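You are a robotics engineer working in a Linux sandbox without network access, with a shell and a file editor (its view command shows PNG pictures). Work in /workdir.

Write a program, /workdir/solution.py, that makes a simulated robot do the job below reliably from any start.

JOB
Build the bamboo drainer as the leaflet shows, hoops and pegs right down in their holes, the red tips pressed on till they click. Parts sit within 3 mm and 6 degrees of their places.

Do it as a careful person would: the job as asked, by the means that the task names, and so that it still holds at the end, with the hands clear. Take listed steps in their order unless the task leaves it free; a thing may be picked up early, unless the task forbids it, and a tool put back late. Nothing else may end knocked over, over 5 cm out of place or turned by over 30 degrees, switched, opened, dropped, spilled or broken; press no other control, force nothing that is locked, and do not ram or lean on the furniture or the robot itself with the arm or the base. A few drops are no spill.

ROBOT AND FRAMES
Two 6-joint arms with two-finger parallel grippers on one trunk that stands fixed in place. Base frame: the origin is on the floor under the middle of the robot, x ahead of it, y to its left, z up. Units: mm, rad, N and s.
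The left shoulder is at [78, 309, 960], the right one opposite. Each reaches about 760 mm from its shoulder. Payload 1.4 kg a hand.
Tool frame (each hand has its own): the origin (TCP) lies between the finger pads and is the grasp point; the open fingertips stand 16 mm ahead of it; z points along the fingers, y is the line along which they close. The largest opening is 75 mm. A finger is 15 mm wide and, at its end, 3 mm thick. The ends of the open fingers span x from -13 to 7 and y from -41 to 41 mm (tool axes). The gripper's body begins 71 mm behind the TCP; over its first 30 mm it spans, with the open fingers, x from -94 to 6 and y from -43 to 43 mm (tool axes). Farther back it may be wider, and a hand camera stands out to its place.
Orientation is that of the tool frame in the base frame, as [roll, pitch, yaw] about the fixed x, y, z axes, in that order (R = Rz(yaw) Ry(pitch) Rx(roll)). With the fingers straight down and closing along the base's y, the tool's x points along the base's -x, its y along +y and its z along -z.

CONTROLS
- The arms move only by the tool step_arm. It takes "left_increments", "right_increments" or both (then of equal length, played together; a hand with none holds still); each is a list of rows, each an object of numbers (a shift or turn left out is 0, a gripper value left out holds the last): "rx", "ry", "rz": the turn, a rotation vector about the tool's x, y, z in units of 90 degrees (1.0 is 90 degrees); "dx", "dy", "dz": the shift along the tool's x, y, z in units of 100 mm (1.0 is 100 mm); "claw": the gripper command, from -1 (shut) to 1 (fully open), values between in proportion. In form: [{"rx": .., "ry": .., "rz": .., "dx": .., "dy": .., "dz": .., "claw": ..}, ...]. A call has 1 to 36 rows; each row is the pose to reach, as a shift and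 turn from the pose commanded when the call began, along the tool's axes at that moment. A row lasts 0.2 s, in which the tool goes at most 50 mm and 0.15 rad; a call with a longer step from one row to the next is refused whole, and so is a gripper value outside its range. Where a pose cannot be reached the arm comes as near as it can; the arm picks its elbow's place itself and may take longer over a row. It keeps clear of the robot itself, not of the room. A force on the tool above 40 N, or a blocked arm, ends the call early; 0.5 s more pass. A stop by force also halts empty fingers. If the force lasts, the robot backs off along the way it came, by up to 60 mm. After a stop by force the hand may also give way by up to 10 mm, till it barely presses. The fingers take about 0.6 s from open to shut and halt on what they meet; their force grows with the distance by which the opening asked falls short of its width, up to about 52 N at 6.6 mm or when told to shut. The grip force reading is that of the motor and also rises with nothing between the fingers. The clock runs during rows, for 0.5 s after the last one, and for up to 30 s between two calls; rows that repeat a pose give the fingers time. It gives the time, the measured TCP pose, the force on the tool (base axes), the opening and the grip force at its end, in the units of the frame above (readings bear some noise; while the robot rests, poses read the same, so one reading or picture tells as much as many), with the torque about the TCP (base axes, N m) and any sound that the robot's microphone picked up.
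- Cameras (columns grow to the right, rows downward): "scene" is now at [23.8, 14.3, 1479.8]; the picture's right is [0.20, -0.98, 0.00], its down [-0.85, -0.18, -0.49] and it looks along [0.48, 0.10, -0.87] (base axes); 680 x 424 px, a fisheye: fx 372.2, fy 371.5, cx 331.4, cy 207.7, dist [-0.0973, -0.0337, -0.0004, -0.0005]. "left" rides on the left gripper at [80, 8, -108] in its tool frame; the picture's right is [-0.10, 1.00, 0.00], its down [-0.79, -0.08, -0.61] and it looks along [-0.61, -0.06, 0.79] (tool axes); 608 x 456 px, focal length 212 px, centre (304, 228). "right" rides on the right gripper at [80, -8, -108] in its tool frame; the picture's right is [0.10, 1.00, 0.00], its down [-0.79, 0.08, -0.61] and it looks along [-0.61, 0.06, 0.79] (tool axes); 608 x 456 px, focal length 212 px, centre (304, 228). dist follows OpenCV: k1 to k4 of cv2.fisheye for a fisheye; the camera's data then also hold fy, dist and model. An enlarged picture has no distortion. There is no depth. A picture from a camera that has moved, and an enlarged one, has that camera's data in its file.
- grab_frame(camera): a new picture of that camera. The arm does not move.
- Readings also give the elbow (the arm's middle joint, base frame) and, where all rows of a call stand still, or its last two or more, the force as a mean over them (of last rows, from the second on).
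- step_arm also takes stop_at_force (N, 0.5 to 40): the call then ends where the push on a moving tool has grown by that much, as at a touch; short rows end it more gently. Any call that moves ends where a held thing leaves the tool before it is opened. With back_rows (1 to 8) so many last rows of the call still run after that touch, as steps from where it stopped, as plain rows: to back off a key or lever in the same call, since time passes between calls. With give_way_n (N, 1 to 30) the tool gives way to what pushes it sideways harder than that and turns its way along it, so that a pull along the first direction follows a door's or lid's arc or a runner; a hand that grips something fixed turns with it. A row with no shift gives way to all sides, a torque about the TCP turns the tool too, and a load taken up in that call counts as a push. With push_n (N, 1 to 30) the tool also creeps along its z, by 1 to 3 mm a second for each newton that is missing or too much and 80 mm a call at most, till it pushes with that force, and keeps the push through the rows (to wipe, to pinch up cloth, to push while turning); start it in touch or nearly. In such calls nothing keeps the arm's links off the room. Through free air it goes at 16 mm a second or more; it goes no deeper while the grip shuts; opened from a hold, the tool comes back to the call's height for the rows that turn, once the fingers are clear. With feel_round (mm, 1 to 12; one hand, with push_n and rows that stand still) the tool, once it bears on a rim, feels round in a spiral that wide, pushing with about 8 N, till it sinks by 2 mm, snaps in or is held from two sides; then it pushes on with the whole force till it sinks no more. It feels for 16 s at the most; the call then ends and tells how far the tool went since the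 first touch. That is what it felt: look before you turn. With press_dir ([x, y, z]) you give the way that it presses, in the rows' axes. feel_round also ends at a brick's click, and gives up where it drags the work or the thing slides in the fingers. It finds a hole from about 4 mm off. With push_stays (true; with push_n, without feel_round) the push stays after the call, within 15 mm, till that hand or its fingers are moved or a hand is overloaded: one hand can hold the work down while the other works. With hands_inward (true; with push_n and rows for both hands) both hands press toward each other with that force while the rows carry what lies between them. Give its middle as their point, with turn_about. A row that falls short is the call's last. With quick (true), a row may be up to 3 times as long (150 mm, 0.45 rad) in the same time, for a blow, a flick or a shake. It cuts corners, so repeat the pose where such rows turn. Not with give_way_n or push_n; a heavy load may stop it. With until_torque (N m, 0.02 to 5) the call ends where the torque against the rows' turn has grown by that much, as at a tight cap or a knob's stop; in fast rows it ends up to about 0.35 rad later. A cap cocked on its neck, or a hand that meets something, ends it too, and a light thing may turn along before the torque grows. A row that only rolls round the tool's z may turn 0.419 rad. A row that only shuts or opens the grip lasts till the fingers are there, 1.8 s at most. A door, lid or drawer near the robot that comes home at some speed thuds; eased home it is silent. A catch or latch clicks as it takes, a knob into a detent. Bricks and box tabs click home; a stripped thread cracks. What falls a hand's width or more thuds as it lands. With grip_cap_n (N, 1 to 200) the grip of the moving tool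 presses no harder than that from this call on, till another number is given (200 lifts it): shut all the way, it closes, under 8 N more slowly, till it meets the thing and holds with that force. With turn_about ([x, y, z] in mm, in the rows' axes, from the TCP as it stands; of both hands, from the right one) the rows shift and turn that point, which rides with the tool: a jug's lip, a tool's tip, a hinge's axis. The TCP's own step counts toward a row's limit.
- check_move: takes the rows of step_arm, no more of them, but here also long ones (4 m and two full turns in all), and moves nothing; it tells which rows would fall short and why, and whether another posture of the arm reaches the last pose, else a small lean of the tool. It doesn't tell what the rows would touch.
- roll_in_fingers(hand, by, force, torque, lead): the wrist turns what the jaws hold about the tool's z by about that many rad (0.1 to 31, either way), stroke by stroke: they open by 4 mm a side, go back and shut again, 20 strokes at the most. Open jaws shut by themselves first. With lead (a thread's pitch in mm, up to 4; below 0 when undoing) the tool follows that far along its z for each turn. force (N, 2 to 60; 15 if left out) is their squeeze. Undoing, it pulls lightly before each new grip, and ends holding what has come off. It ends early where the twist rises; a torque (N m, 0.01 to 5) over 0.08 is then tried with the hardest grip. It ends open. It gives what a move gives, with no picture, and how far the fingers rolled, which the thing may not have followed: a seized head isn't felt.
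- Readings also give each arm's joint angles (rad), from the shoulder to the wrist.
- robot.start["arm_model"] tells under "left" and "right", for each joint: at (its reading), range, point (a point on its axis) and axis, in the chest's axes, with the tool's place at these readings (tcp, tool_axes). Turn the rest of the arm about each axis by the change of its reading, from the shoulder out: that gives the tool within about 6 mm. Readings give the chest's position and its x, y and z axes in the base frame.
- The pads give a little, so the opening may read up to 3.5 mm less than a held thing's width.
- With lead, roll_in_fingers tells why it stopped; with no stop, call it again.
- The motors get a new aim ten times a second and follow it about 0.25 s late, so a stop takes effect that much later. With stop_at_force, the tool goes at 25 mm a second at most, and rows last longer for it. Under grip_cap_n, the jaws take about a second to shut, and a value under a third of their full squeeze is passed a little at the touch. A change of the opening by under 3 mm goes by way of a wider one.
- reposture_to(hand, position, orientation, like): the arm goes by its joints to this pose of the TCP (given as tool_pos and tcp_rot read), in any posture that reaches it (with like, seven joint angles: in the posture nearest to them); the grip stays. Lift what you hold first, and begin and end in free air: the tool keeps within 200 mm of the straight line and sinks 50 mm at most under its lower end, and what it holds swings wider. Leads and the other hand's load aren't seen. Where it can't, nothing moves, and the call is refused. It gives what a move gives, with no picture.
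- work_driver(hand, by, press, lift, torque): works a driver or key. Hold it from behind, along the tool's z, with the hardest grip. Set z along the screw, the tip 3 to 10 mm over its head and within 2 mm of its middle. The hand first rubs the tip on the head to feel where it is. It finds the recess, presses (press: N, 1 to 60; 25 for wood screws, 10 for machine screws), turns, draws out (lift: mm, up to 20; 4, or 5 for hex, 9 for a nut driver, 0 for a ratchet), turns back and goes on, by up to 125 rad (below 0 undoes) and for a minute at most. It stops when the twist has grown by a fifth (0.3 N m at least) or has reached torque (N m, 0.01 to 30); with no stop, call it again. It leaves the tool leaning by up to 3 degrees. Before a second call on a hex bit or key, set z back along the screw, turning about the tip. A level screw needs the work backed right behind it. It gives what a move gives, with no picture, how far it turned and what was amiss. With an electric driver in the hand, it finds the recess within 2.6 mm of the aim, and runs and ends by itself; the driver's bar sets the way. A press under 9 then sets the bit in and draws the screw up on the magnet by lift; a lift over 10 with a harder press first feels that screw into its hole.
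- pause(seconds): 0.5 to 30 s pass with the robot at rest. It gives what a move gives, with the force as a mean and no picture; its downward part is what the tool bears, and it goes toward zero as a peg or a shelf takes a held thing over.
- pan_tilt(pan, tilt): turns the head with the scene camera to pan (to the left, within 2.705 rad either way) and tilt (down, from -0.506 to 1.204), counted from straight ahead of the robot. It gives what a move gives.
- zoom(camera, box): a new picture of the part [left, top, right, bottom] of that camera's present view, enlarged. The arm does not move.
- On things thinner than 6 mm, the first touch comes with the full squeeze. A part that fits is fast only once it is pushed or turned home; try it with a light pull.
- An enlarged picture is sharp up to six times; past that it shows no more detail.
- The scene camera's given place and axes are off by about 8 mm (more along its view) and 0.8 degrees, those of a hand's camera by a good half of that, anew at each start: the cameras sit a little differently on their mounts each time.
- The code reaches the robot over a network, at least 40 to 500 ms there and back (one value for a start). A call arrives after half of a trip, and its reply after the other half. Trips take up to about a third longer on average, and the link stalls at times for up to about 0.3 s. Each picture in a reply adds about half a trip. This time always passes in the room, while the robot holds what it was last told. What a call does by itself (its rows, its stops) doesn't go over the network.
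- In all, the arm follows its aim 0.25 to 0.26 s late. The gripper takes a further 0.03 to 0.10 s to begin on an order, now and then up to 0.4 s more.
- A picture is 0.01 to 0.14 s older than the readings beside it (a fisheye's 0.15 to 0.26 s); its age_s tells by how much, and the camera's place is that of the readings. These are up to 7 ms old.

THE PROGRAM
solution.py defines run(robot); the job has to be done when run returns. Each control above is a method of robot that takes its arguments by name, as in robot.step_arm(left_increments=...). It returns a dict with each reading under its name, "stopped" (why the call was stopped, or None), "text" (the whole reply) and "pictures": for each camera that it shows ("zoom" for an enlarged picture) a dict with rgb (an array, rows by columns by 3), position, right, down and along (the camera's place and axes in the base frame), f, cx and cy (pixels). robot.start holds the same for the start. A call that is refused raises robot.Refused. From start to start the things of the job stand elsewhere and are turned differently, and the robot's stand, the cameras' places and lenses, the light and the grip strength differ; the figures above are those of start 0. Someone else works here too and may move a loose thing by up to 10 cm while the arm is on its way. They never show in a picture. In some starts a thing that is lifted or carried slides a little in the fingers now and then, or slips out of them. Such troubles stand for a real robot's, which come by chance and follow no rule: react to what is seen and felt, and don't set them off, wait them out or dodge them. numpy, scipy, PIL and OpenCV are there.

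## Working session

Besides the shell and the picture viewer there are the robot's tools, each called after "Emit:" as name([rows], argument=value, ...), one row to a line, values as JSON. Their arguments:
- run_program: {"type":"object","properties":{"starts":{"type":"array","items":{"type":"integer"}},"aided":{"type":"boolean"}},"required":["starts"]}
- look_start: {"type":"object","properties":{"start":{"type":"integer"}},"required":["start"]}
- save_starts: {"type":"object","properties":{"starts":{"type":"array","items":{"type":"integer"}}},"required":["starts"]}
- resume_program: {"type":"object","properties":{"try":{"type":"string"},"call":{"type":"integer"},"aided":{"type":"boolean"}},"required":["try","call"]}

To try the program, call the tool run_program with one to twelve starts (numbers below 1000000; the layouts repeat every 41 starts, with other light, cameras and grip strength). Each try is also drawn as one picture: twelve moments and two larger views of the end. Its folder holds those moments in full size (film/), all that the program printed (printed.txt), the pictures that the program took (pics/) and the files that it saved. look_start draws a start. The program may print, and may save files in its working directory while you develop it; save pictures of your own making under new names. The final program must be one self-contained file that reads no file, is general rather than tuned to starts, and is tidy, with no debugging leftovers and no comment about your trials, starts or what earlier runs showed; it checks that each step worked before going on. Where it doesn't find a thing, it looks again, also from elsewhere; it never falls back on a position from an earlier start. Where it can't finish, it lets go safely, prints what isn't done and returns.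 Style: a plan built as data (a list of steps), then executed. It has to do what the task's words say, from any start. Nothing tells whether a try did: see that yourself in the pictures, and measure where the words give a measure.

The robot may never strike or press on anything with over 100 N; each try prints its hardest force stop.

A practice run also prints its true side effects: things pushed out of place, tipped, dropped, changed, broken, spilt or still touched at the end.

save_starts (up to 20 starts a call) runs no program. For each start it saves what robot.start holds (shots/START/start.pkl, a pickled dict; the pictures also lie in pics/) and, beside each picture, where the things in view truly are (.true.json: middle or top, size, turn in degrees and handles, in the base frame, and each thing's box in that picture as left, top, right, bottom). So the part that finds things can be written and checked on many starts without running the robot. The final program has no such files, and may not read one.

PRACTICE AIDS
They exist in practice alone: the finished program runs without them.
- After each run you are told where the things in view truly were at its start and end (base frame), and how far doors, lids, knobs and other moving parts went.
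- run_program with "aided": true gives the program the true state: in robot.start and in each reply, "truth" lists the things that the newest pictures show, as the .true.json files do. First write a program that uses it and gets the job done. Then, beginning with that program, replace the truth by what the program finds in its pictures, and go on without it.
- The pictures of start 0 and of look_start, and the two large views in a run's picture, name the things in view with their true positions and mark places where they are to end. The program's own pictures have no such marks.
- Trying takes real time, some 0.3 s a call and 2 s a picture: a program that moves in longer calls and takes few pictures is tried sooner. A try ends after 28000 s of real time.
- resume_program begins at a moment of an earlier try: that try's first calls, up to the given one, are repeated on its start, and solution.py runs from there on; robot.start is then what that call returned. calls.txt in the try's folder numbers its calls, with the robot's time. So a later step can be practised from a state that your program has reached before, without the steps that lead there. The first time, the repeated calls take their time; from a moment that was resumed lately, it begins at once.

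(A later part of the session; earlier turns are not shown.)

```bash
cd /workdir/dev; cat survey.py arm.py
```

```text
# ---------------------------------------------------------------- finding things

class Trouble(Exception):
    """A step did not go as it should."""


# A colour's range of (r - g) / (r + g) and of (g - b) / (g + b).
TINTS = {'red': ((0.27, 1.0), (-0.3, 0.4)), 'grey': ((-0.1, 0.1), (-0.12, 0.13)),
         'bamboo': ((0.07, 0.33), (0.2, 0.6))}
TABLE_GUESS = 220.0    # about how far the table lies under the shoulders
HEAD_TILT = 0.8
SHARP_ENOUGH = 1150.0  # focal length (px)
SEARCH_AREAS, SEARCH_REACH = ((470, 330), (470, -330), (470, 0)), 240.0    # ahead of the chest and to its left


def around(points, margin):
    """The points, each shifted by the margin along every axis, both ways."""
    return (np.asarray(points, float)[:, None] + margin * np.vstack([np.eye(3), -np.eye(3)])).reshape(-1, 3)


def base_from_holes(view, level):
    """The pose of the bare base, lying about level at about that height, from the pattern of its holes."""
    spots = dark_spots(view)
    on_board = view.on_level(spots[:, :2], level)
    area = spots[:, 2] * (np.linalg.norm(on_board - view.T[:3, 3], axis=1) / view.f) ** 2
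    keep = (area > 6) & (area < 130)
    if keep.sum() < 8:
        return None
    pixels, seen, pattern = spots[keep, :2], on_board[keep] @ [1, 1j, 0], HOLES @ [1, 1j, 0]
    guesses = []
    for a, b in ((0, 7), (1, 6), (6, 11), (7, 9), (8, 11), (9, 10)):
        turn = (seen[:, None] - seen) / (pattern[a] - pattern[b])
        for i, j in np.argwhere(np.abs(np.abs(turn) - 1) < 0.25):
            middle = seen[i] - turn[i, j] * pattern[a]
            miss = np.abs((middle + turn[i, j] * pattern)[:, None] - seen)
            guesses.append((np.minimum(miss.min(1), 14).sum(), miss.argmin(1), miss.min(1) < 12,
                            upright([middle.real, middle.imag, level], np.angle(turn[i, j]))))
    for _, nearest, found, T in sorted(guesses, key=lambda guess: guess[0])[:6]:
        for tolerance in (6.0, 3.0, 1.5, 1.0):
            if found.sum() < 5:
                break
            nudge = least_squares(lambda x: (view.project(carry(nudged(T, x), HOLES[found]))
                                             - pixels[nearest[found]]).ravel(), np.zeros(6), loss='soft_l1').x
            T = nudged(T, nudge)
            miss = np.linalg.norm(view.project(carry(T, HOLES))[:, None] - pixels, axis=2)
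            nearest, found = miss.argmin(1), miss.min(1) < tolerance
        if found.sum() >= 9 and T[2, 2] > 0.95:
            return T
    return None


def tint_masks(view):
    light, red, yellow = cv2.split(view.tones)
    green = light + (yellow - red) / 3
    shares = np.dstack([red / (2 * green + red + 6), yellow / (2 * green - yellow + 6)])
    return {name: cv2.dilate(cv2.inRange(shares, *zip(*ranges)), np.ones((5, 5), np.uint8)) > 0
            for name, ranges in TINTS.items()}


def edge_maps(view, count=12):
    """For each of so many directions, how clearly an edge lies across it at or beside each pixel."""
    across, down = (cv2.Sobel(view.tones, cv2.CV_32F, *order) / 8 for order in ((1, 0), (0, 1)))
    whole, faint = (across ** 2 + down ** 2).sum(2), 1.5 * FAINT_EDGE * (view.tones[..., 0] + 12)
    parts = [((np.cos(angle) * across + np.sin(angle) * down) ** 2).sum(2) for angle in np.arange(count) * np.pi / count]
    return np.array([cv2.dilate(((part / (whole + 1e-6)) ** 6 * part / (part + faint ** 2)).astype(np.float32),
                                np.ones((3, 3), np.uint8)) for part in parts])


def likely_poses(view, solids, probes, spots, attitudes, known):
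    """Poses, each one of the attitudes at one of the spots, at which the picture shows the solids' outline
    and the probes' colours, apart from the known bodies.  Gives each with its rating."""
    free = ~view.covered(known)
    tints, edges = {name: mask & free for name, mask in tint_masks(view).items()}, edge_maps(view) * free

    def looked_up(points):
        return tuple(np.moveaxis(np.clip(view.project(points), 0, view.size - 1).astype(int), -1, 0)[::-1])

    rated, middle = [], spots.mean(0)
    for i, T in enumerate(attitudes):
        near, misses = spots, np.zeros(len(spots))
        for tint, point in probes:
            misses += ~tints[tint][looked_up(carry(T, point) + near)]
            near, misses = near[misses <= len(probes) / 4], misses[misses <= len(probes) / 4]
        points, _, normals = view.outline(Body(solids, shifted(T, middle)), apart=5.0)
        slant = np.round(np.arctan2(normals[:, 1], normals[:, 0]) * len(edges) / np.pi).astype(int) % len(edges)
        for count, kept in ((24, 300), (120, 30)):
            some = np.linspace(0, len(points) - 1, min(len(points), count)).astype(int)
            rating = edges[(slant[some], *looked_up(points[some] - middle + near[:, None]))].sum(1) / max(len(some), 1)
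            best = np.argsort(-rating)[:kept * (1 + 10 // len(attitudes))]
            near, rating = near[best], rating[best]
        rated.append(np.c_[rating, near, np.full(len(near), i)])
    rated, poses = np.vstack(rated), []
    while len(rated) and len(poses) < 5:
        best = rated[rated[:, 0].argmax()]
        poses.append((best[0], shifted(attitudes[int(best[4])], best[1:4])))
        rated = rated[np.linalg.norm(rated[:, 1:3] - best[1:3], axis=1) > 12]
    return poses


class Thing:
    """Something on the table.  Its pose is given in its holder's frame, if it has a holder."""

    def __init__(self, kind, pose=None, holder=None):
        self.kind, self.pose, self.holder, self.contents = kind, pose, None, []
        self.put(pose, holder)
        for part, *spot in kind.slots:
            Thing(part, upright(spot), self)

    def put(self, pose, holder=None):
        if self.holder:
            self.holder.contents.remove(self)
        self.pose, self.holder = pose, holder
        if holder:
            holder.contents.append(self)

    @property
    def T(self):
        return self.holder.T @ self.pose if self.holder else self.pose

    def whole(self):
        """Its solids and those of its contents."""
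        return self.kind.solids + [solid for part in self.contents for solid in placed(part.kind.solids, part.pose)]

    def probes(self):
        return [(self.kind.tint, point) for point in self.kind.probes] + [
            (part.kind.tint, carry(part.pose, point)) for part in self.contents for point in part.kind.probes]


class Bench:
    """The things on the table as the scene camera sees them.  It keeps still and fixes the frame of all poses."""

    def __init__(self, robot):
        self.robot, self.chest = robot, np.array(robot.start['chest position'])
        robot.pan_tilt(pan=0.0, tilt=HEAD_TILT)
        robot.pause(seconds=0.5)
        self.lens = robot.grab_frame(camera='scene')['pictures']['scene']
        self.camera, self.views = told_pose(self.lens), []
        self.base = Thing(BASE, self.find_bare_base())
        self.table = self.base.T[2, 3] - BOARD_THICKNESS
        self.things = [self.base] + [Thing(kind) for kind in PACKINGS + LOOSE_PARTS]
        self.parts = [part for thing in self.things[1:] for part in thing.contents or [thing]]

    def view(self, points, margin):
        """An enlarged picture of the points; one taken since the last review serves if it is about as sharp."""
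        lens, points = self.lens, around(points, margin)
        for view in self.views:
            pixels = view.project(points)
            if view.inside(pixels, -10).all() and (view.f > SHARP_ENOUGH or np.ptp(pixels, axis=0).max() > 400):
                return view
        seen = carry(inv(self.camera), points)
        K = np.array([[lens['f'], 0, lens['cx']], [0, lens['fy'], lens['cy']], [0, 0, 1]])
        pixels = cv2.fisheye.distortPoints((seen[:, :2] / seen[:, 2:])[None], K, np.array(lens['dist'], float))[0]
        size = lens['rgb'].shape[1::-1]
        self.views.append(View(enlarged(self.robot, 'scene', pixels, size, (size[0], size[0])), self.camera))
        return self.views[-1]

    def find_bare_base(self):
        """The base's pose; its level top corrects the camera's tilt."""
        level = self.chest[2] - TABLE_GUESS + BOARD_THICKNESS
        for ahead, aside in ((450, 0), (450, 250), (450, -250), (650, 0), (300, 0)):
            T = base_from_holes(self.view([[self.chest[0] + ahead, self.chest[1] + aside, level]], 290), level)
            self.views = []
            T = T if T is None else base_from_holes(self.view(carry(T, HOLES), 25), T[2, 3])
            self.views = []
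            if T is not None:
                eye = frame(None, self.camera[:3, 3])
                levelling = nudged(eye, np.r_[0, 0, 0, np.cross(T[:3, 2], UP)]) @ inv(eye)
                self.camera, T = levelling @ self.camera, levelling @ T
                return upright(T[:3, 3], yaw_of(T))
        raise Trouble('the base is nowhere to be seen')

    def bodies(self, but=()):
        """What is known to stand on the table, piece by piece."""
        return [Body(piece.kind.solids, piece.T) for thing in self.things if thing.pose is not None
                for piece in [thing] + thing.contents if piece not in but]

    def confirm(self, thing, T):
        """Whether the thing is seen at about that pose; if so it takes the pose at which it is seen."""
        body = Body(thing.whole(), T)
        fit = align(self.view(body.balls()[:, :3], 15.0), body, self.bodies([thing] + thing.contents),
                    doubt((2.5, 2.5, 0.3), (0.05, 0.05, 2.0)), tries=30)
        if fit.support < (0.55 if thing.kind.height == 0 else 0.7):
            return False
        thing.put(upright(fit.T[:3, 3], yaw_of(fit.T)))
        return True

    def ground(self, points):
        """The height of what lies under the points: the table, the base or a packing."""
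        heights = np.full(len(points), self.table)
        for board in self.things:
            if not board.kind.height and board.pose is not None:
                over = np.abs(carry(inv(board.T), points)[:, :2]) < board.kind.solids[0].corners[-1, :2]
                heights[over.all(1)] = board.T[2, 3]
        return heights

    def search(self, thing, middles, reach):
        """Looks for the thing standing within reach of these points; whether it is found."""
        solids, found, line = thing.whole(), [], np.arange(-reach, reach, 2.5)
        radius = np.linalg.norm(Body(solids, np.eye(4)).balls()[:, :2], axis=1).max()
        yaws = np.arange(0, 2 * np.pi / thing.kind.turns, 5.0 / radius if thing.kind.turns < ROUND else 1)
        for x, y in middles:
            view = self.view([[x, y, self.table], [x, y, self.table + 80]], reach + 70)
            spots = np.stack(np.meshgrid(x + line, y + line, self.table), -1).reshape(-1, 3)
            spots[:, 2] = self.ground(spots) if thing.kind.height else self.table - solids[0].corners[0, 2]
            found += likely_poses(view, solids, thing.probes(), spots, upright([0, 0, 0], yaws),
                                  self.bodies([thing] + thing.contents))
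        return any(self.confirm(thing, T) for _, T in sorted(found, key=lambda pair: -pair[0])[:4])

    def review(self):
        """Brings all poses up to date.  What is seen nowhere has the pose None."""
        self.views, lost = [], []
        for thing in self.things:
            if thing.probes() and (thing.pose is None or not self.confirm(thing, thing.pose)):
                lost.append((thing, [] if thing.pose is None else [thing.pose[:2, 3]]))
                thing.put(None)
        for thing, last_seen in lost:
            if not self.search(thing, last_seen, 130.0):
                self.search(thing, self.chest[:2] + SEARCH_AREAS, SEARCH_REACH)

    def lift(self, part):
        part.put(None)
        if part in self.things:
            self.things.remove(part)

    def lose(self, part):
        self.lift(part)
        self.things.append(part)

    def host(self, step):
        """The fitted part that the step's part goes into or onto."""
        return next((part for part in self.base.contents if part.kind is step.host
                     and np.linalg.norm(part.pose[:2, 3] - step.spot[:2]) < 10), None)

    def seat(self, arm, step):
        return Site(arm.model, step.kind, self.base.T @ frame(None, step.spot), step.kind.travel,
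                    self.obstacles([self.host(step)] if step.kind is TIP else []), self.base.T[2, 3])

    def stand(self, arm, part):
        floor = self.ground(part.T[None, :3, 3])[0]
        return Site(arm.model, part.kind, part.T, max(floor - part.T[2, 3], 0.0), self.obstacles([part]), floor)

    def obstacles(self, but):
        boards = [thing for thing in self.things if not thing.kind.height]
        return [Body([RING], self.base.T)] + self.bodies(boards + but)

    def ceiling(self):
        """A height that is clear of everything on the table."""
        balls = np.vstack([body.balls() for body in self.bodies()])
        return (balls[:, 2] + balls[:, 3]).max() + HEADROOM


# ---------------------------------------------------------------- one arm

# Per joint: about how far (rad) it lags its aim through friction, and how stiff it is (N mm / rad).
FRICTION = np.radians([0.13, 0.7, 0.3, 0.27, 0.27, 0.22])
STIFFNESS = np.array([80e3, 80e3, 80e3, 10e3, 10e3, 10e3])
# The usual errors of the told kinematics: joint zeros, joint gains, the root's pose and the camera's.
ERROR_SIZES = np.r_[[0.035] * 6, [0.01] * 6, 8.0, 8.0, 8.0, 0.006, 0.006, 0.02, [4.0] * 3, [0.01] * 3]
FIX_NOISE = np.array([0.8, 0.8, 0.8, 0.003, 0.003, 0.003])
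HAND_PICTURE = (608, 456)


def read_pose(reply, side):
    return frame(Rotation.from_euler('xyz', reply[side + '_tcp_rot']).as_matrix(), reply[side + '_tool_pos'])


class Model:
    """Where an arm's camera and fingers truly are at the joint angles that it reads."""

    def __init__(self, start, side):
        self.told = Chain(start['arm_model'][side], np.array(start['chest position']))
        self.root = self.told.root
        self.told_mount = inv(read_pose(start, side)) @ told_pose(start['pictures'][side])
        self.mount = self.told_mount
        self.shell = PALM + [camera_housing(self.mount)]
        self.fixes = []
        self.assume(np.zeros(len(ERROR_SIZES)))

    def assume(self, errors):
        self.errors = errors
        self.zeros, self.gains, root, mount = np.split(errors * ERROR_SIZES, 4)
        self.footing = nudged(frame(None, self.root), root) @ frame(None, -self.root)
        self.wrist_mount = nudged(self.told_mount, mount)

    def camera(self, q):
        return self.footing @ self.told.forward(q * (1 + self.gains) + self.zeros) @ self.wrist_mount

    def forward(self, q):
        return self.camera(q) @ inv(self.mount)

    def inverse(self, T):
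        true = self.told.inverse(inv(self.footing) @ T @ self.mount @ inv(self.wrist_mount))
        return (true - self.zeros) / (1 + self.gains)

    def margin(self, q):
        return np.minimum(self.told.margin(q), self.told.margin(q * (1 + self.gains) + self.zeros) + 0.03)

    def jacobian(self, q, point):
        """How the tool's point moves and turns with each joint."""
        T = self.forward(q + np.vstack([np.zeros(6), 1e-4 * np.eye(6)])) @ frame(None, point)
        return np.array([gap(T[0], moved) for moved in T[1:]]).T / 1e-4

    def learn(self, q, camera):
        """Takes in that the camera was seen to be at this pose at these angles."""
        self.fixes.append((q, camera))
        angles = np.array([fix[0] for fix in self.fixes])

        def misfit(errors):
            self.assume(errors)
            misses = [gap(T, fix[1]) / FIX_NOISE for T, fix in zip(self.camera(angles), self.fixes)]
            return np.r_[np.ravel(misses), errors]

        self.assume(least_squares(misfit, self.errors, loss='soft_l1', f_scale=2.0).x)


class Arm:
    """Moves one arm by its joints' aims, making up for their friction and softness."""

    def __init__(self, robot, side):
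        self.robot, self.side, self.model = robot, side, Model(robot.start, side)
        self.read(robot.start)
        self.aim, self.heading = self.q, np.zeros(6)
        self.rest = np.array([0.8 if side == 'left' else -0.8, -0.25, -0.15, -0.2, 0.0, 0.0])

    def read(self, reply):
        self.reply, self.opening = reply, reply[self.side + '_opening']
        self.q = self.model.told.inverse(read_pose(reply, self.side))

    @property
    def tool(self):
        return self.model.forward(self.q)

    def drive(self, aims, opening=None, **options):
        """Sends the motors to these aims, one a row."""
        told = self.model.told
        aims = np.clip(aims, told.low + 0.003, told.high - 0.003)
        for first in range(0, len(aims), 36):
            some, rows = aims[first:first + 36], []
            for D in inv(told.forward(self.aim)) @ told.forward(some):
                step = np.r_[D[:3, 3] / 100, rotvec(D[:3, :3]) / (np.pi / 2)]
                rows.append(dict(zip(('dx', 'dy', 'dz', 'rx', 'ry', 'rz'), step.tolist())))
                if opening is not None:
                    rows[-1]['claw'] = float(2 * opening / FULL_OPENING - 1)
            self.read(self.robot.step_arm(**{self.side + '_increments': rows}, **options))
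            self.aim = some[-1]
            if self.reply['stopped']:
                self.aim, self.heading = self.q, np.zeros(6)
                raise Trouble(f"the {self.side} arm was stopped: {self.reply['stopped']}")

    def paced(self, way, pace):
        """Joint angles along the way, easing in and out, at most pace (mm) apart at the tool."""
        way = np.vstack([a + np.outer(np.arange(6) / 6, b - a) for a, b in zip(way, way[1:])] + [way[-1]])
        T = self.model.told.forward(way)
        steps = np.array([gap(a, b) for a, b in zip(T, T[1:])])
        done = np.r_[0, np.cumsum(np.maximum(np.linalg.norm(steps[:, :3], axis=1),
                                             np.linalg.norm(steps[:, 3:], axis=1) * 350) + 1e-9)]
        t = np.linspace(0, 1, 2 + int(1.5 * done[-1] / pace))[1:]
        return np.array([np.interp(t * t * (3 - 2 * t) * done[-1], done, angles) for angles in way.T]).T

    def follow(self, way, pace=30.0, opening=None, boost=0.0):
        """Goes through these joint angles."""
        sag = self.aim - self.q - self.heading * FRICTION
        last, aims = self.q, []
        for q in self.paced(np.vstack([self.q, way]), pace):
            self.heading = np.clip(self.heading + (q - last) / 3e-4, -1, 1)
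            aims.append(q + sag + self.heading * FRICTION * (1 + boost))
            last = q
        self.drive(self.paced(np.array([self.aim, aims[0]]), 40.0)[:-1].tolist() + aims + aims[-1:], opening)

    def reach(self, poses):
        q = self.model.inverse(poses)
        if self.model.margin(q).min() < 0:
            raise Trouble(f'the {self.side} arm does not reach that far')
        return q

    def go(self, poses, pace=20.0):
        """Takes the tool through these poses."""
        if len(poses):
            self.follow(self.reach(poses), pace)

    def settle(self, goal, point, tolerance, tries=5):
        """Creeps till the tool's point is where goal has it, by the wrist and elbow where they can do it."""
        asked, before = np.zeros(6), self.q
        for _ in range(tries):
            miss = gap(self.tool @ frame(None, point), goal @ frame(None, point)) / tolerance
            if np.abs(miss).max() < 1:
                return True
            J = self.model.jacobian(self.q, point) / tolerance[:, None]
            for joints in ([3, 4, 5], [2, 3, 4, 5], [1, 2, 3, 4, 5], [0, 2, 3, 4, 5], [0, 1, 2, 3, 4, 5]):
                part, change = J[:, joints], np.zeros(6)
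                change[joints] = np.linalg.solve(part.T @ part + 400 * np.eye(len(joints)), part.T @ miss)
                if np.abs(miss - J @ change).max() < 0.7:
                    break
            change[np.abs(J * change).max(0) < 0.15] = 0
            stuck = (asked * change > 0) & ((self.q - before) * asked < 0.35 * asked ** 2)
            asked, before = change, self.q
            self.follow(self.q + 0.8 * change, 8.0, boost=0.25 * stuck)
        return False

    def wriggle(self, goal, point, radius):
        """Goes to the goal while the tool's point makes small level circles, which let a part slip off an edge."""
        t = np.linspace(0, 1, 25)[1:, None]
        circles = radius * np.sqrt(np.abs(np.sin(np.pi * t))) * np.c_[np.cos(6 * np.pi * t), np.sin(6 * np.pi * t), 0 * t]
        way = self.q + t * (self.reach(goal) - self.q)
        way[:, 2:5] += circles @ np.linalg.pinv(self.model.jacobian(self.q, point)[:3, 2:5], 0.1).T
        self.follow(way, 3.0)

    def bear(self, q, lag, point, force):
        """Aims at these angles and so far beyond that the tool's point presses down with that force."""
        aim = q + lag - force * self.model.jacobian(q, point)[2] / STIFFNESS
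        self.drive(self.paced(np.array([self.aim, aim]), 12.0))

    def travel(self, goal, ceiling, load=(), opening=None):
        """Goes to these joint angles, keeping the hand and its load above the ceiling on the way."""
        way = self.q + np.outer(np.linspace(0, 1, 13)[1:], goal - self.q)
        solids = self.model.shell + fingers(FULL_OPENING) + list(load)
        for _ in range(25):
            way[:-1, 1] -= 0.02 * (lowest(solids, self.model.forward(way[:-1])) < ceiling)
        self.follow(way, 36.0, opening)

    def rise(self, ceiling, load=()):
        """Goes straight up till the hand and its load are above the ceiling."""
        rise = ceiling - lowest(self.model.shell + fingers(self.opening) + list(load), self.tool)
        if rise > 0:
            way = column(self.model, self.tool, self.tool[:3, 3], rise + 5.0)
            self.go(way[:max(1, np.argmin(np.r_[self.model.margin(self.model.inverse(way)) >= 0, False]))], 12.0)

    def set_opening(self, opening, **options):
        self.drive([self.aim] * 4, opening, **options)

    def view(self, points, margin):
        """An enlarged picture of the points from the hand's camera."""
        seen = around(carry(inv(self.model.camera(self.q)), points), margin)
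        pixels = seen[:, :2] / np.maximum(seen[:, 2:], 20.0) / HAND_VIEW * HAND_PICTURE / 2 + np.divide(HAND_PICTURE, 2)
        picture = enlarged(self.robot, self.side, pixels, HAND_PICTURE, HAND_PICTURE)
        self.q = self.model.told.inverse(told_pose(picture) @ inv(self.model.told_mount))
        return View(picture, self.model.camera(self.q))

    def body(self):
        """The fingers, as they hide things from the hand's camera."""
        return Body(fingers(self.opening), self.tool)
```

```bash
cd /workdir/dev; cat calib.py skills.py job.py dbg.py rec.py sum.py tr.sh ov.py
```

```text
# ---------------------------------------------------------------- getting to know an arm

FINGERTIPS = np.array([[FINGER_FRONT, side * (FULL_OPENING / 2 + 1.5), FINGER_END - 0.5] for side in (-1, 1)])


def lookouts(model, base, ceiling, count):
    """Joint angles, far apart, at which the hand keeps well above the table and sees the base's holes."""
    toward = np.arctan2(*(base[:3, 3] - model.root)[1::-1])
    q = np.random.default_rng(0).uniform([toward - 0.7, -0.2, -0.9, -1.5, -0.7, -1.0],
                                         [toward + 0.9, 1.0, 0.6, -0.15, 0.7, 1.0], (20000, 6))
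    q[:, 0] = toward + (q[:, 0] - toward) * np.sign(model.root[1])
    tools, holes = model.forward(q), carry(base, HOLES)
    seen = carry(inv(tools @ model.mount), holes)
    height = carry(tools, model.mount[:3, 3])[:, 2] - base[2, 3]
    good = ((np.abs(seen[..., :2]) < 0.8 * HAND_VIEW * seen[..., 2:]).all((1, 2))
            & (np.linalg.norm(seen, axis=2).max(1) < np.minimum(520, 2.1 * height))
            & (tools[:, 0, 3] > model.root[0] + 190) & (tools[:, 0, 3] < base[0, 3] + 60))
    hand = model.shell[:-2] + fingers(FULL_OPENING)
    q = np.array([angles for angles, T in zip(q[good][:400], tools[good])
                  if lowest(hand + model.shell[-1:], T) > ceiling + 35
                  and hidden([Body(hand, T)], carry(T, model.mount[:3, 3]), holes).sum() <= 1]).reshape(-1, 6)
    chosen = list(q[np.argsort(np.linalg.norm(q - q.mean(0), axis=1))[:1]])
    while 0 < len(chosen) < count:
        chosen.append(q[np.linalg.norm(q[:, None] - chosen, axis=2).min(1).argmax()])
    return chosen


def mount_from_fingertips(views, mount):
    """The camera's pose in the tool frame, from like pictures of the open fingers before different things."""
    view = views[0]
    light = np.max([each.tones[..., 0] for each in views], 0)
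    dark = (light < (np.percentile(light, 4) + np.percentile(light, 60)) / 2).astype(np.uint8)
    _, patches = cv2.connectedComponents(cv2.morphologyEx(dark, cv2.MORPH_OPEN, np.ones((3, 3), np.uint8)))
    dark = np.argwhere((patches > 0) & np.isin(patches, patches[-1]))[:, ::-1] + 0.5
    expected = view.project(FINGERTIPS, mount)
    per_mm = np.linalg.norm(expected[1] - expected[0]) / np.linalg.norm(FINGERTIPS[1] - FINGERTIPS[0])
    found = []
    for tip, root in zip(expected, view.project(FINGERTIPS - [3, 0, 12], mount)):
        near = dark[np.linalg.norm(dark - tip, axis=1) < 20 * per_mm]
        if len(near) < 50:
            return None
        ahead = near @ unit(tip - root)
        found.append(near[ahead > ahead.max() - 0.8 * per_mm].mean(0))
    fit = least_squares(lambda x: np.r_[(view.project(FINGERTIPS, nudged(mount, x * ERROR_SIZES[-6:])) - found).ravel(),
                                        x], np.zeros(6))
    return nudged(mount, fit.x * ERROR_SIZES[-6:]) if fit.cost < 15 else None


def calibrate(arm, base, ceiling):
    """Looks at the bare base from several postures to learn where the camera and the fingers truly are."""
    model, finger_views, mount = arm.model, [], None
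    for q in lookouts(model, base, ceiling, 14):
        arm.travel(q, ceiling + 35, opening=FULL_OPENING)
        arm.drive([arm.aim])
        view = arm.view(carry(base, HOLES), 25.0 + 45.0 / (1 + len(model.fixes)))
        seen = base_from_holes(view, base[2, 3])
        if seen is not None:
            model.learn(arm.q, base @ inv(seen) @ view.T)
        if mount is None:
            finger_views.append(arm.view(carry(arm.tool, FINGERTIPS), 18.0))
            mount = mount_from_fingertips(finger_views, model.told_mount) if len(finger_views) >= 3 else None
        if len(model.fixes) >= 7 and mount is not None:
            model.mount, model.shell = mount, PALM + [camera_housing(mount)]
            return
    raise Trouble(f'the {arm.side} hand could not make out the base or its own fingers')


# ---------------------------------------------------------------- handling a part

HOVER, FIRST_DIP = 7.0, 7.0    # how far over its mouth a part is aimed, and how far it is first let down into it
LAST_STRETCH = 7.0             # only this near its seat is a part pushed hard
ASIDES = (0, 0, 1.2, -1.2, 1.2j, -1.2j, 2.2, -2.2)    # along the line of sight and across it
LEAST_SUPPORT = 0.5
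SEATED = 1.2                   # how high a part may stand and count as right down


class Track:
    """The pose of some solids as the hand's camera makes it out, and the nudges that are still likely."""

    def __init__(self, solids, T, spread, pivot):
        self.solids, self.T, self.spread, self.pivot = solids, T, spread, pivot

    def fit(self, view, others, drift, carrier=np.eye(4)):
        return align(view, Body(self.solids, carrier @ self.T), others, joined(self.spread, drift), self.pivot)

    def accept(self, fit, carrier=np.eye(4)):
        self.T, self.spread = inv(carrier) @ fit.T, fit.spread


class Handler:
    """Takes one part with one arm and fits it."""

    def __init__(self, arm, bench, part):
        self.arm, self.bench, self.part, self.kind = arm, bench, part, part.kind
        self.held = None

    # -- looking

    def watch(self, thing, spot):
        """Begins to follow a thing with the hand's camera; spot, in its frame, is the point that matters."""
        self.thing, self.included, self.looked_from = thing, [thing] + thing.contents, self.arm.tool
        self.track = Track(thing.whole(), thing.T, doubt((5, 5, 4), (0.6, 0.6, 1.5)), spot)

    def narrow_to(self, host):
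        """Goes on with just what the part goes into: the host, or else the base's ring and empty holes."""
        if host:
            spot = carry(inv(host.T) @ self.thing.T, self.track.pivot)
            self.track = Track(host.kind.solids, self.as_seen(host.T), doubt((1.5, 1.5, 1.0), (0.7, 0.7, 0.1)), spot)
            self.thing = host
        else:
            feet = np.vstack([[0, 0, 0]] + [carry(part.pose, part.kind.feet) for part in self.thing.contents])
            self.track.solids = [RING] + [mouth for mouth in MOUTHS
                                          if np.linalg.norm((feet - mouth.middle)[:, :2], axis=1).min() > 5]
        self.included = [self.thing]

    def as_seen(self, T):
        """A pose of the bench, where the hand's camera has it."""
        return self.track.T @ inv(self.thing.T) @ T

    def surroundings(self, but=()):
        return [body.at(self.as_seen(body.T)) for body in self.bench.bodies(but)] + [self.arm.body()]

    def carried(self):
        return [Body(self.kind.solids, self.arm.tool @ self.held.T)] if self.held else []

    def look(self, reach, needed=True):
        """Takes a picture of the held part and so far round the spot, and brings both up to date."""
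        points = [carry(self.track.T, around([self.track.pivot], reach))]
        view = self.arm.view(np.vstack(points + [body.balls()[:, :3] for body in self.carried()]), 10.0)
        if self.held:
            self.look_at_held(view)
        moved = np.linalg.norm(gap(self.looked_from, self.arm.tool) * [1, 1, 1, 200, 200, 200])
        drift = doubt(0.6 + min(0.02 * moved, 1.5), 0.1 + min(0.002 * moved, 0.3))
        fit = self.track.fit(view, self.surroundings(self.included) + self.carried(), drift)
        if fit.count >= 15 and fit.support >= LEAST_SUPPORT:
            self.track.accept(fit)
            self.looked_from = self.arm.tool
        elif needed or fit.count >= 60:
            raise Trouble(f'the hand does not see the {self.thing.kind.name} where it was')
        return view

    def look_at_held(self, view):
        tool, axes = self.arm.tool, np.kron(np.eye(2), self.held.T[:3, :3].T)
        fits = [self.held.fit(view, self.surroundings(), axes @ drift, tool)
                for drift in (doubt((0.2, 0.1, 0.2), (0.1, 0.2, 0.1)), doubt((4, 0.5, 4), (1.5, 6, 2)))]
        fit = fits[int(fits[1].support > fits[0].support + 0.04)]
        if fit.support < LEAST_SUPPORT:
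            raise Trouble(f'the hand does not see the {self.kind.name} between its fingers')
        self.held.accept(fit, tool)

    def seen_in_place(self, view, seat):
        """The part's pose on the bench, taking it that its lower end is in line with its seat; or None."""
        fit = align(view, Body(self.kind.solids, self.as_seen(seat)), self.surroundings([self.part]),
                    doubt((0.3, 0.3, 3.0), (1.5, 1.5, 2.0)), self.kind.travel / 2 * UP)
        return self.thing.T @ inv(self.track.T) @ fit.T if fit.support >= LEAST_SUPPORT else None

    # -- taking

    def grips_it(self):
        return -4.0 < self.arm.opening - self.kind.width < 2.0

    def take(self, site, tool):
        arm, kind, part = self.arm, self.kind, self.part
        whole, grip_point = part.holder or part, kind.in_fingers * UP
        way = site.empty_way(tool)
        arm.travel(arm.model.inverse(way[-1]), site.ceiling - 5, opening=opening_for(kind))
        self.watch(whole, carry(inv(whole.T) @ part.T, kind.height / 2 * UP))
        reach = kind.height / 2 + (50 if part.holder else 15)
        self.look(reach, needed=False)
        rise = way[-1, 2, 3] - way[3, 2, 3]
        for height in (rise / 2, 0.0) if rise > 60 else (0.0,):
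            way = site.empty_way(self.as_seen(tool))[:2:-1]
            arm.go(way[(way[:, 2, 3] > way[-1, 2, 3] + height - 1) & (way[:, 2, 3] < arm.tool[2, 3] + 6)])
            self.look(reach)
        arm.settle(backed(self.as_seen(tool)), grip_point, np.array([2.0, 2.0, 2.5, 0.03, 0.03, 0.03]))
        arm.go(site.empty_way(self.as_seen(tool))[2::-1], 10.0)
        arm.settle(self.as_seen(tool), grip_point, np.array([1.2, 1.2, 1.5, 0.02, 0.02, 0.02]))
        arm.set_opening(0.0, grip_cap_n=kind.squeeze)
        if not self.grips_it():
            raise Trouble(f'the fingers closed to {arm.opening:.0f} mm on the {kind.name}')
        held, meant = inv(arm.tool) @ self.as_seen(part.T), inv(tool) @ part.T
        pivot, axes = carry(inv(meant), grip_point), np.kron(np.eye(2), meant[:3, :3].T)
        self.held = Track(kind.solids, shifted(meant, (carry(held, pivot) - grip_point) * [1, 0, 1]),
                          axes @ doubt((1.5, 0.8, 1.5), (1.0, 1.5, 1.0)), pivot)
        way = site.loaded_way(self.as_seen(tool))
        self.bench.lift(part)
        arm.go(way[1:4], 6.0)
        arm.go(way[3:])

    # -- fitting

    def fit_in(self, step):
        arm, kind, base = self.arm, self.kind, self.bench.base
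        site = self.bench.seat(arm, step)
        tool = cheapest_placing(site, inv(self.held.T))
        if tool is None:
            raise Trouble(f'the {kind.name} cannot be brought to its place as it is held')
        seat = tool @ self.held.T
        arm.travel(arm.model.inverse(site.loaded_way(tool)[-1]), site.ceiling - 5, self.load())
        self.watch(base, carry(inv(base.T), seat[:3, 3] + kind.travel * UP))
        self.look(90.0, needed=False)
        for height in kind.travel + np.array([45.0, 18.0]):
            way = site.loaded_way(self.goal(seat, 0.0))[::-1]
            rise, now = (way @ self.held.T)[:, 2, 3] - self.as_seen(seat)[2, 3], self.offset(seat)[2]
            if now > height + 12:
                arm.go(way[(rise > height - 6) & (rise < now + 6)])
                self.look(70.0)
        self.narrow_to(self.bench.host(step))
        for aside in ASIDES:
            if self.enter(seat, aside) and self.press(seat, *kind.push):
                if self.is_home(seat) or self.press(seat, kind.push[1], kind.push[1]) and self.is_home(seat):
                    return self.let_go(seat)
            arm.go(self.goal(seat, np.linspace(self.offset(seat)[2], kind.travel + HOVER + 3, 6)[1:]), 6.0)
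        raise Trouble(f'the {kind.name} does not go into its place')

    def load(self):
        return placed(self.kind.solids, self.held.T) if self.held else []

    def goal(self, seat, height):
        """The tool's pose at which the held part is so far over its seat."""
        return shifted(self.as_seen(seat), np.multiply.outer(height, UP)) @ inv(self.held.T)

    def offset(self, seat):
        """The nudge from the seat to the held part."""
        return gap(self.as_seen(seat), self.arm.tool @ self.held.T)

    def enter(self, seat, aside):
        """Aims the part's lower end at the mouth of its place, or so far aside, and tries whether it goes in."""
        arm, kind = self.arm, self.kind
        tolerance = np.array([0.8, 0.8, 2.0, 0.015, 0.015, 0.01 if len(kind.feet) > 1 else 0.04])
        for _ in range(4):
            arm.settle(self.goal(seat, kind.travel + HOVER), self.held.T[:3, 3], tolerance)
            self.look(30.0)
            if (np.abs(self.offset(seat) / tolerance)[[0, 1, 3, 4, 5]] < 2.5).all():
                break
        sight = (seat - arm.model.camera(arm.q))[:2, 3] @ [1, 1j]
        aside = aside * sight / abs(sight)
        seat = shifted(seat, [aside.real, aside.imag, 0.0])
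        arm.settle(self.goal(seat, kind.travel + 3.0), self.held.T[:3, 3], tolerance, 4)
        self.free_lag = arm.aim - arm.q - arm.heading * FRICTION
        arm.wriggle(self.goal(seat, kind.travel - FIRST_DIP), self.held.T[:3, 3], 1.0)
        return self.offset(seat)[2] < kind.travel - 2.0

    def press(self, seat, least, most):
        """Lets the part down, pushing harder where it sticks, and eases off again; whether it got down."""
        arm, point = self.arm, self.held.T[:3, 3]
        lag, force, left = arm.aim - arm.q, 0.0, self.offset(seat)[2]
        for _ in range(40):
            arm.bear(arm.reach(self.goal(seat, left - max(3.0, left / 3))), lag, point, force)
            before, left = left, self.offset(seat)[2]
            lag = lag + 0.4 * (arm.reach(self.goal(seat, left)) - arm.q)
            if before - left < 1.0:
                if force >= (least if left < 1.0 else most if left < LAST_STRETCH else 3.0):
                    break
                force += 3.0
        arm.bear(arm.reach(self.goal(seat, left)), self.free_lag + arm.heading * FRICTION / 2, point, 0.0)
        return left < LAST_STRETCH

    def is_home(self, seat):
        self.arm.settle(self.goal(seat, self.offset(seat)[2]), self.kind.in_fingers * UP,
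                        np.array([1.0, 1.0, 3.0, 0.03, 0.03, 0.03]), 3)
        found = self.seen_in_place(self.look(30.0, needed=False), seat)
        return found is not None and found[2, 3] < seat[2, 3] + SEATED

    def let_go(self, seat):
        arm, base = self.arm, self.bench.base
        arm.set_opening(opening_for(self.kind))
        self.held = None
        self.part.put(inv(base.T) @ seat, base)
        arm.go(backed(arm.tool, np.linspace(10.0, BACK_OFF, 3)), 10.0)
        self.track.pivot = carry(inv(self.thing.T) @ seat, self.kind.height / 2 * UP)
        found = self.seen_in_place(self.look(self.kind.height / 2 + 15, needed=False), seat)
        if found is None:
            self.bench.lose(self.part)
            raise Trouble(f'the {self.kind.name} is not seen in its place')
        self.part.put(inv(base.T) @ found, base)

    def retreat(self):
        """Takes the hand up and out of the scene camera's way, with the part if it still has it."""
        arm = self.arm
        if self.held and not self.grips_it():
            self.held = None
            self.bench.lose(self.part)
        if not self.held and arm.opening < self.kind.width + FINGER_ROOM:
            arm.set_opening(opening_for(self.kind))
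            arm.go(backed(arm.tool, [BACK_OFF]), 10.0)
        ceiling = self.bench.ceiling()
        arm.rise(ceiling, self.load())
        arm.travel(arm.rest, ceiling, self.load())


# ---------------------------------------------------------------- the job

TRIES = 5


def make_plan(base, arms):
    """The leaflet's steps in its order; within one, the place farthest from the arm comes first."""
    def far_first(step):
        root = arms[step.number > 5].model.root
        return step.number, -np.linalg.norm((carry(base, step.spot) - root)[:2])

    return sorted(LEAFLET, key=far_first)


def choose(bench, arms, step):
    """A handler for a part of the step's kind, the site where that stands and the tool's pose to take it."""
    parts = [part for part in bench.parts if part.kind is step.kind and part.holder is not bench.base
             and (part.holder or part).pose is not None]
    if not parts or bench.base.pose is None:
        raise Trouble(f'the {step.kind.name if not parts else "base"} is nowhere to be seen')
    for arm in sorted(arms, key=lambda arm: abs(arm.model.root[1] - parts[0].T[1, 3])):
        sites = [bench.stand(arm, part) for part in parts]
        grasp = cheapest_grasp(step.kind, sites, bench.seat(arm, step))
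        if grasp:
            return Handler(arm, bench, parts[grasp[0]]), sites[grasp[0]], grasp[1]
    raise Trouble(f'neither hand can bring the {step.kind.name} to its place')


def carry_out(bench, arms, step):
    handler = None
    for _ in range(TRIES):
        try:
            bench.review()
            if not (handler and handler.held):
                handler, site, tool = choose(bench, arms, step)
                handler.take(site, tool)
            handler.fit_in(step)
            handler.retreat()
            return
        except Trouble as trouble:
            print(f'Step {step.number}: {trouble}.')
            if handler:
                handler.retreat()
    raise Trouble('gave up')


def work(robot):
    arms = [Arm(robot, side) for side in ('left', 'right')]
    for arm in arms:
        arm.travel(arm.rest, 930)
    bench = Bench(robot)
    bench.review()
    for arm in arms:
        calibrate(arm, bench.base.T, bench.table + 160)
        arm.travel(arm.rest, bench.table + 190)
    for step in make_plan(bench.base.T, arms):
        carry_out(bench, arms, step)


# ---------------------------------------------------------------- dev tracing
import traceback as _tb
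_R = None; _T = []
def _say(*a): _T.append('%3d ' % len(_R.log) + ' '.join(str(x) for x in a))
def _f(v, n=1): return '[' + ' '.join('%.*f' % (n, x) for x in np.ravel(v)) + ']'
def _g(g): return _f(g[:3]) + _f(np.degrees(g[3:]))
_view_init = View.__init__
def _vi(self, picture, T): _view_init(self, picture, T); self.n = picture.get('n')
View.__init__ = _vi
_align = align
def align(view, body, others, likely, pivot=(0, 0, 0), tries=150):
    f = _align(view, body, others, likely, pivot, tries)
    _R.note('fit', view.n, view.outline(body.at(f.T), others)[1].astype(np.float32), f.support, f.T, body.T, view.T)
    if tries > 100:
        P = frame(None, pivot)
        _say('   fit pic', view.n, 'solids', len(body.solids), 'sup %.2f n %d' % (f.support, f.count), 'moved', _g(gap(body.T @ P, f.T @ P)))
    return f
def _wrap(cls, name, after=None, before=None):
    f = getattr(cls, name)
    def g(self, *a, **k):
        if before: before(self, *a, **k)
        r = f(self, *a, **k)
        if after: after(self, r, *a, **k)
        return r
    setattr(cls, name, g)
_H = [None, None]
def _off():
    h, seat = _H
    return _g(h.offset(seat)) if h is not None and h.held is not None and seat is not None else ''
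def _lean(T): return '%.0f' % np.degrees(np.arccos(min(1, -T[2, 2])))
def _take(h, site, tool): _H[:] = h, None; _say('TAKE', h.kind.name, _f(site.T[:3, 3], 0), 'lean', _lean(tool))
_wrap(Handler, 'take', before=_take)
_wrap(Handler, 'fit_in', before=lambda h, step: _say('FIT', step.spot))
def _enter(h, seat, aside): _H[:] = h, seat; _say(' enter lean', _lean(h.arm.tool), _off())
_wrap(Handler, 'enter', before=_enter)
_wrap(Handler, 'look', after=lambda h, r, *a, **k: _off() and _say('  look', _off()))
_wrap(Arm, 'settle', after=lambda a, r, goal, point, *x, **k: _say('  settle', r, _g(gap(goal @ frame(None, point), a.tool @ frame(None, point)))))
_wrap(Arm, 'go', after=lambda a, r, *x, **k: _off() and _say('  go', _off(), 'F', _f(a.reply[a.side + '_force'], 0)))
_wrap(Arm, 'wriggle', after=lambda a, r, *x, **k: _say('  wriggle', _off(), 'F', _f(a.reply[a.side + '_force'], 0)))
_wrap(Arm, 'bear', after=lambda a, r, q, lag, p, force: _say('  bear', force, _off(), 'F', _f(a.reply[a.side + '_force'], 0)))
_wrap(Arm, 'set_opening', after=lambda a, r, *x, **k: _say('  opening', a.opening, 'grip', a.reply[a.side + '_grasp_force']))
_wrap(Handler, 'seen_in_place', after=lambda h, r, view, seat: _say(' SEEN', h.kind.name, None if r is None else _g(gap(seat, r))))
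_wrap(Handler, 'retreat', before=lambda h: _say(' retreat', _tb.format_exc()[-90:].strip().split('\n')[-1]))
def _read(a, r, reply):
    t = [l for l in reply['text'].split('\n') if l and not l.startswith(('left', 'right', 'time', 'chest', 'head'))]
    if _R and len(_R.log) > 1 and (t or reply.get('stopped')): _say('  !!', t, reply.get('stopped'))
_wrap(Arm, 'read', after=_read)
def run(robot):
    global _R
    _R = Rec(robot)
    try:
        work(_R)
    except Exception:
        _say(_tb.format_exc()[-1500:]); print(_T[-1].strip().split('\n')[-1])
    finally:
        _R.save(); open('trace.txt', 'w').write('\n'.join(_T) + '\n')


# ---------------------------------------------------------------- dev recorder
import pickle as _pk, time as _tm
class Rec:
    def __init__(self, robot):
        self._r = robot; self.start = robot.start; self.Refused = robot.Refused; self.log = []; self.npic = 0; self.notes = []
        self.log.append(('start', {}, self._strip(robot.start, False)))
    def _strip(self, r, count=True):
        o = {k: v for k, v in r.items() if k != 'pictures'}
        o['pictures'] = {}
        for c, p in r.get('pictures', {}).items():
            o['pictures'][c] = {k: v for k, v in p.items() if k != 'rgb'}
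            if count:
                o['pictures'][c]['n'] = p['n'] = self.npic; self.npic += 1
        return o
    def __getattr__(self, name):
        f = getattr(self._r, name)
        def call(**kw):
            try:
                r = f(**kw)
            except self.Refused as e:
                self.log.append((name, kw, {'refused': str(e)})); raise
            self.log.append((name, kw, self._strip(r)))
            return r
        return call
    def note(self, *a):
        self.notes.append((len(self.log) - 1,) + a)
    def save(self):
        _pk.dump({'log': self.log, 'notes': self.notes}, open('log.pkl', 'wb'))
import sys,re,glob
for d in sorted(glob.glob('/workdir/runs/'+sys.argv[1]+'*')):
    out=[]; L=open(d+'/trace.txt').read().split('\n')
    for l in L:
        if 'TAKE' in l: out.append('\n  '+l.split()[0]+' '+l.split('TAKE')[1].split('[')[0].strip()+':')
        elif ' enter' in l: out.append('e'+l.split('lean')[1].split()[0])
        elif 'SEEN' in l:
            v=re.findall(r'-?\d+\.\d',l); out.append('(%s|%s,%s)'%(v[2],v[3],v[4]) if v else '(None)')
        elif '!!' in l: out.append(l.split()[0]+l.split('!!')[1][:150])
        elif 'retreat' in l and 'Trouble' in l: out.append(l.split()[0]+' T:'+l.split('Trouble:')[1])
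    txt=' '.join(out)
    if len(sys.argv)>2: txt='\n'.join(x for x in txt.split('\n') if re.search(r" T:|None|\['|e\d+ .*e\d+ .*e\d+",x.replace("['sound: a click'] None","")))
    print(d.split('/')[-1],txt)
    if any('Traceback' in l for l in L): print('   ',' / '.join(x.strip() for x in L[-6:]))
#!/bin/bash
# tr.sh RUN from to : trace without fits
awk -v a=$2 -v b=$3 '$1>=a && $1<=b' /workdir/runs/$1/trace.txt | grep -v "${4:-fit pic}" | cut -c1-120
# overlay: ov.py RUN out.png cols width pic...
import sys; sys.path.insert(0,'dev')
from logs import Log; from mont import mont; import cv2, numpy as np, glob
L=Log(glob.glob('runs/'+sys.argv[1]+'*')[0]); ims=[]
for n in sys.argv[5:]:
    raw=n.endswith('r'); n=int(n.rstrip('r')); im=L.pic(n)['rgb'].copy(); k=0
    for x in L.notes:
        if x[1]=='fit' and x[2]==n and not raw:
            for p in x[3]: cv2.circle(im,(int((p[0]-.5)*8),int((p[1]-.5)*8)),8,[(0,255,0),(0,255,255),(0,80,255),(255,0,255)][k%4],-1,cv2.LINE_AA,3)
            k+=1
    cv2.putText(im,str(n),(5,30),0,.8,(255,255,0),2); ims.append(im)
mont(ims,sys.argv[2],int(sys.argv[3]),int(sys.argv[4]) or None,False)
```

```bash
cd /workdir; dev/tr.sh 018_start8 585 670 XXXX | head -90
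```

```text
585    fit pic 151 solids 5 sup 0.78 n 100 moved [-0.1 0.1 0.0][0.1 0.0 -0.0]
585    fit pic 151 solids 5 sup 0.82 n 98 moved [0.1 -0.3 0.1][-0.7 -0.2 -0.0]
585    fit pic 151 solids 3 sup 0.81 n 23 moved [-0.1 0.5 1.2][-0.1 -0.0 0.1]
585   look [0.7 -2.5 -0.7][-0.4 -0.4 0.2]
585    fit pic 151 solids 5 sup 0.77 n 90 moved [-0.2 -0.2 -0.4][1.0 0.0 0.0]
585  SEEN short peg [-0.3 -0.1 -0.4][1.0 0.0 0.0]
586   opening 31.5 grip 0.1
588    fit pic 152 solids 3 sup 0.63 n 13 moved [1.1 -1.2 0.9][-0.1 -0.0 0.0]
588    fit pic 152 solids 5 sup 0.78 n 99 moved [0.1 -0.3 -1.7][2.1 1.5 0.0]
588  SEEN short peg [-0.1 -0.0 -1.7][2.1 1.4 -0.0]
588  retreat NoneType: None
592 TAKE short peg [381 -368 744] lean 0
594    fit pic 155 solids 6 sup 0.92 n 190 moved [0.6 -2.1 -0.4][-0.5 0.4 0.2]
596    fit pic 156 solids 6 sup 0.91 n 190 moved [-0.3 0.0 -0.1][0.0 0.0 0.0]
598    fit pic 157 solids 6 sup 0.87 n 193 moved [-0.0 0.3 -0.4][0.0 -0.1 -0.1]
598   settle True [0.7 0.3 0.2][-0.0 0.3 0.2]
599   settle True [0.1 -0.7 0.1][0.1 0.1 -0.1]
600   opening 12.5 grip 49.9
602 FIT (4.65, -47.85, -16.0)
604    fit pic 158 solids 5 sup 0.86 n 47 moved [0.0 0.1 -0.4][-0.2 -0.1 -0.0]
604    fit pic 158 solids 5 sup 0.86 n 47 moved [0.1 0.1 -0.4][-0.2 -0.0 -0.0]
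604    fit pic 158 solids 86 sup 0.75 n 607 moved [-2.0 2.3 -1.0][-0.1 -0.2 0.2]
606    fit pic 159 solids 5 sup 0.84 n 52 moved [-0.2 0.1 0.1][0.1 -0.0 -0.0]
606    fit pic 159 solids 5 sup 0.84 n 52 moved [-0.3 0.1 0.2][0.1 0.0 0.0]
606    fit pic 159 solids 86 sup 0.67 n 476 moved [-0.5 -0.6 0.0][0.1 0.0 0.0]
608    fit pic 160 solids 5 sup 0.83 n 52 moved [-0.1 0.1 0.1][-0.0 -0.0 -0.0]
608    fit pic 160 solids 5 sup 0.90 n 51 moved [-2.0 1.1 2.7][-0.8 -1.4 0.0]
608    fit pic 160 solids 86 sup 0.64 n 427 moved [0.1 -0.1 -0.1][0.1 0.2 0.0]
608  enter lean 0 [-2.4 -0.4 36.9][-1.0 -1.6 -0.2]
610   settle True [-0.7 0.3 0.3][-0.1 -0.2 -0.8]
611    fit pic 161 solids 5 sup 0.88 n 67 moved [0.1 -0.1 -0.1][0.1 0.1 -0.1]
611    fit pic 161 solids 5 sup 0.89 n 67 moved [0.1 -0.1 -0.1][0.1 0.1 -0.0]
611    fit pic 161 solids 2 sup 0.94 n 9 moved [0.9 -1.3 0.8][-0.0 -0.0 -0.0]
611  retreat <run_path>.Trouble: the hand does not see the base where it was
612   go [5.8 5.3 161.4][3.0 -3.3 -0.6] F [2 3 1]
615 FIT (4.65, -47.85, -16.0)
617    fit pic 164 solids 5 sup 0.79 n 46 moved [0.0 -0.0 0.1][-0.1 -0.1 -0.0]
617    fit pic 164 solids 5 sup 0.83 n 46 moved [-0.3 0.1 0.6][-0.3 -0.5 -0.0]
617    fit pic 164 solids 86 sup 0.75 n 607 moved [-2.1 2.3 -0.8][-0.1 -0.2 0.2]
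617   look [5.4 -3.7 164.8][2.8 -3.7 -0.2]
618   go [-1.5 2.7 58.7][0.0 0.4 0.3] F [-0 -0 2]
619    fit pic 165 solids 5 sup 0.86 n 51 moved [0.0 -0.0 -0.3][0.2 0.3 -0.2]
619    fit pic 165 solids 5 sup 0.86 n 51 moved [0.1 -0.1 -0.5][0.3 0.5 -0.0]
619    fit pic 165 solids 86 sup 0.65 n 467 moved [-0.3 -0.9 -0.2][0.0 0.1 0.0]
619   look [-1.1 3.3 58.7][0.1 0.6 0.1]
620   go [-0.6 1.3 34.2][0.1 -0.1 -0.0] F [0 -0 0]
621    fit pic 166 solids 5 sup 0.87 n 51 moved [0.0 -0.0 -0.1][0.0 0.1 -0.0]
621    fit pic 166 solids 5 sup 0.87 n 51 moved [0.2 -0.1 -0.3][0.1 0.2 -0.0]
621    fit pic 166 solids 86 sup 0.65 n 421 moved [0.6 -0.8 -0.4][0.0 0.2 -0.0]
621   look [-0.8 1.7 34.6][0.0 -0.2 0.1]
621  enter lean 2 [-0.8 1.7 34.6][0.0 -0.2 0.1]
623   settle True [0.6 0.7 0.2][-0.2 -0.1 -0.0]
624    fit pic 167 solids 5 sup 0.87 n 67 moved [0.1 -0.0 -0.1][0.1 0.1 -0.0]
624    fit pic 167 solids 5 sup 0.89 n 67 moved [0.2 -0.1 -0.3][0.1 0.2 -0.0]
624    fit pic 167 solids 2 sup 0.90 n 10 moved [0.7 -1.0 0.7][-0.0 -0.0 -0.0]
624  retreat <run_path>.Trouble: the hand does not see the base where it was
625   go [6.5 2.3 158.7][2.0 -3.0 -0.2] F [-1 1 -2]
628 FIT (4.65, -47.85, -16.0)
630    fit pic 170 solids 5 sup 0.84 n 46 moved [0.0 -0.0 -0.0][-0.1 -0.1 0.0]
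630    fit pic 170 solids 5 sup 0.86 n 52 moved [-0.4 0.1 0.6][-0.2 -0.5 -0.0]
630    fit pic 170 solids 86 sup 0.74 n 610 moved [-1.9 2.2 -1.0][-0.1 -0.2 0.2]
630   look [3.3 -4.5 162.9][2.6 -3.1 -0.0]
631   go [-0.7 2.2 60.8][0.1 0.2 -0.1] F [-1 -1 2]
632    fit pic 171 solids 5 sup 0.86 n 51 moved [-0.1 0.0 0.0][0.0 0.1 0.0]
632    fit pic 171 solids 5 sup 0.86 n 51 moved [-0.2 0.1 0.2][-0.0 0.0 -0.0]
632    fit pic 171 solids 86 sup 0.65 n 469 moved [-0.3 -0.7 -0.2][0.0 0.1 0.0]
632   look [0.1 2.7 60.9][0.1 0.2 -0.1]
633   go [-1.3 1.7 36.0][0.4 -0.0 -0.1] F [-1 -1 2]
634    fit pic 172 solids 5 sup 0.87 n 51 moved [0.0 -0.0 -0.0][0.0 0.0 -0.0]
634    fit pic 172 solids 5 sup 0.87 n 51 moved [0.1 -0.1 -0.2][0.0 0.1 0.0]
634    fit pic 172 solids 86 sup 0.65 n 418 moved [0.1 -0.7 -0.4][0.1 0.1 0.1]
634   look [-1.1 1.9 36.1][0.3 -0.2 -0.1]
634  enter lean 2 [-1.0 1.9 36.0][0.3 -0.2 -0.1]
637   settle True [0.4 -0.2 -0.7][-0.6 -0.3 0.6]
638    fit pic 173 solids 5 sup 0.89 n 67 moved [0.0 -0.0 -0.0][0.1 0.1 -0.0]
638    fit pic 173 solids 5 sup 0.89 n 67 moved [0.1 -0.0 -0.1][0.1 0.1 -0.0]
638    fit pic 173 solids 2 sup 0.92 n 10 moved [0.0 0.0 0.3][-0.0 -0.0 -0.0]
638  retreat <run_path>.Trouble: the hand does not see the base where it was
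639   go [5.4 1.6 162.5][1.7 -3.5 0.8] F [1 0 -0]
642 FIT (4.65, -47.85, -16.0)
644    fit pic 176 solids 5 sup 0.79 n 46 moved [-0.0 -0.0 0.0][-0.1 -0.2 0.0]
644    fit pic 176 solids 5 sup 0.80 n 54 moved [-0.6 0.2 0.9][-0.3 -0.7 -0.0]
644    fit pic 176 solids 86 sup 0.74 n 607 moved [-1.9 2.5 -0.9][-0.1 -0.2 0.2]
644   look [4.8 -5.7 161.7][2.9 -3.0 -0.1]
645   go [-0.9 2.9 62.1][0.1 0.2 -0.1] F [-1 -0 1]
646    fit pic 177 solids 5 sup 0.87 n 51 moved [-0.0 0.0 -0.0][0.0 0.1 0.0]
646    fit pic 177 solids 5 sup 0.87 n 51 moved [-0.0 0.0 -0.0][0.0 0.1 -0.0]
646    fit pic 177 solids 86 sup 0.66 n 464 moved [-0.6 -0.8 -0.2][0.0 0.1 0.0]
646   look [0.2 3.2 62.1][-0.0 0.1 -0.0]
647   go [-0.6 0.8 34.7][-0.0 0.1 -0.1] F [-1 -0 2]
```

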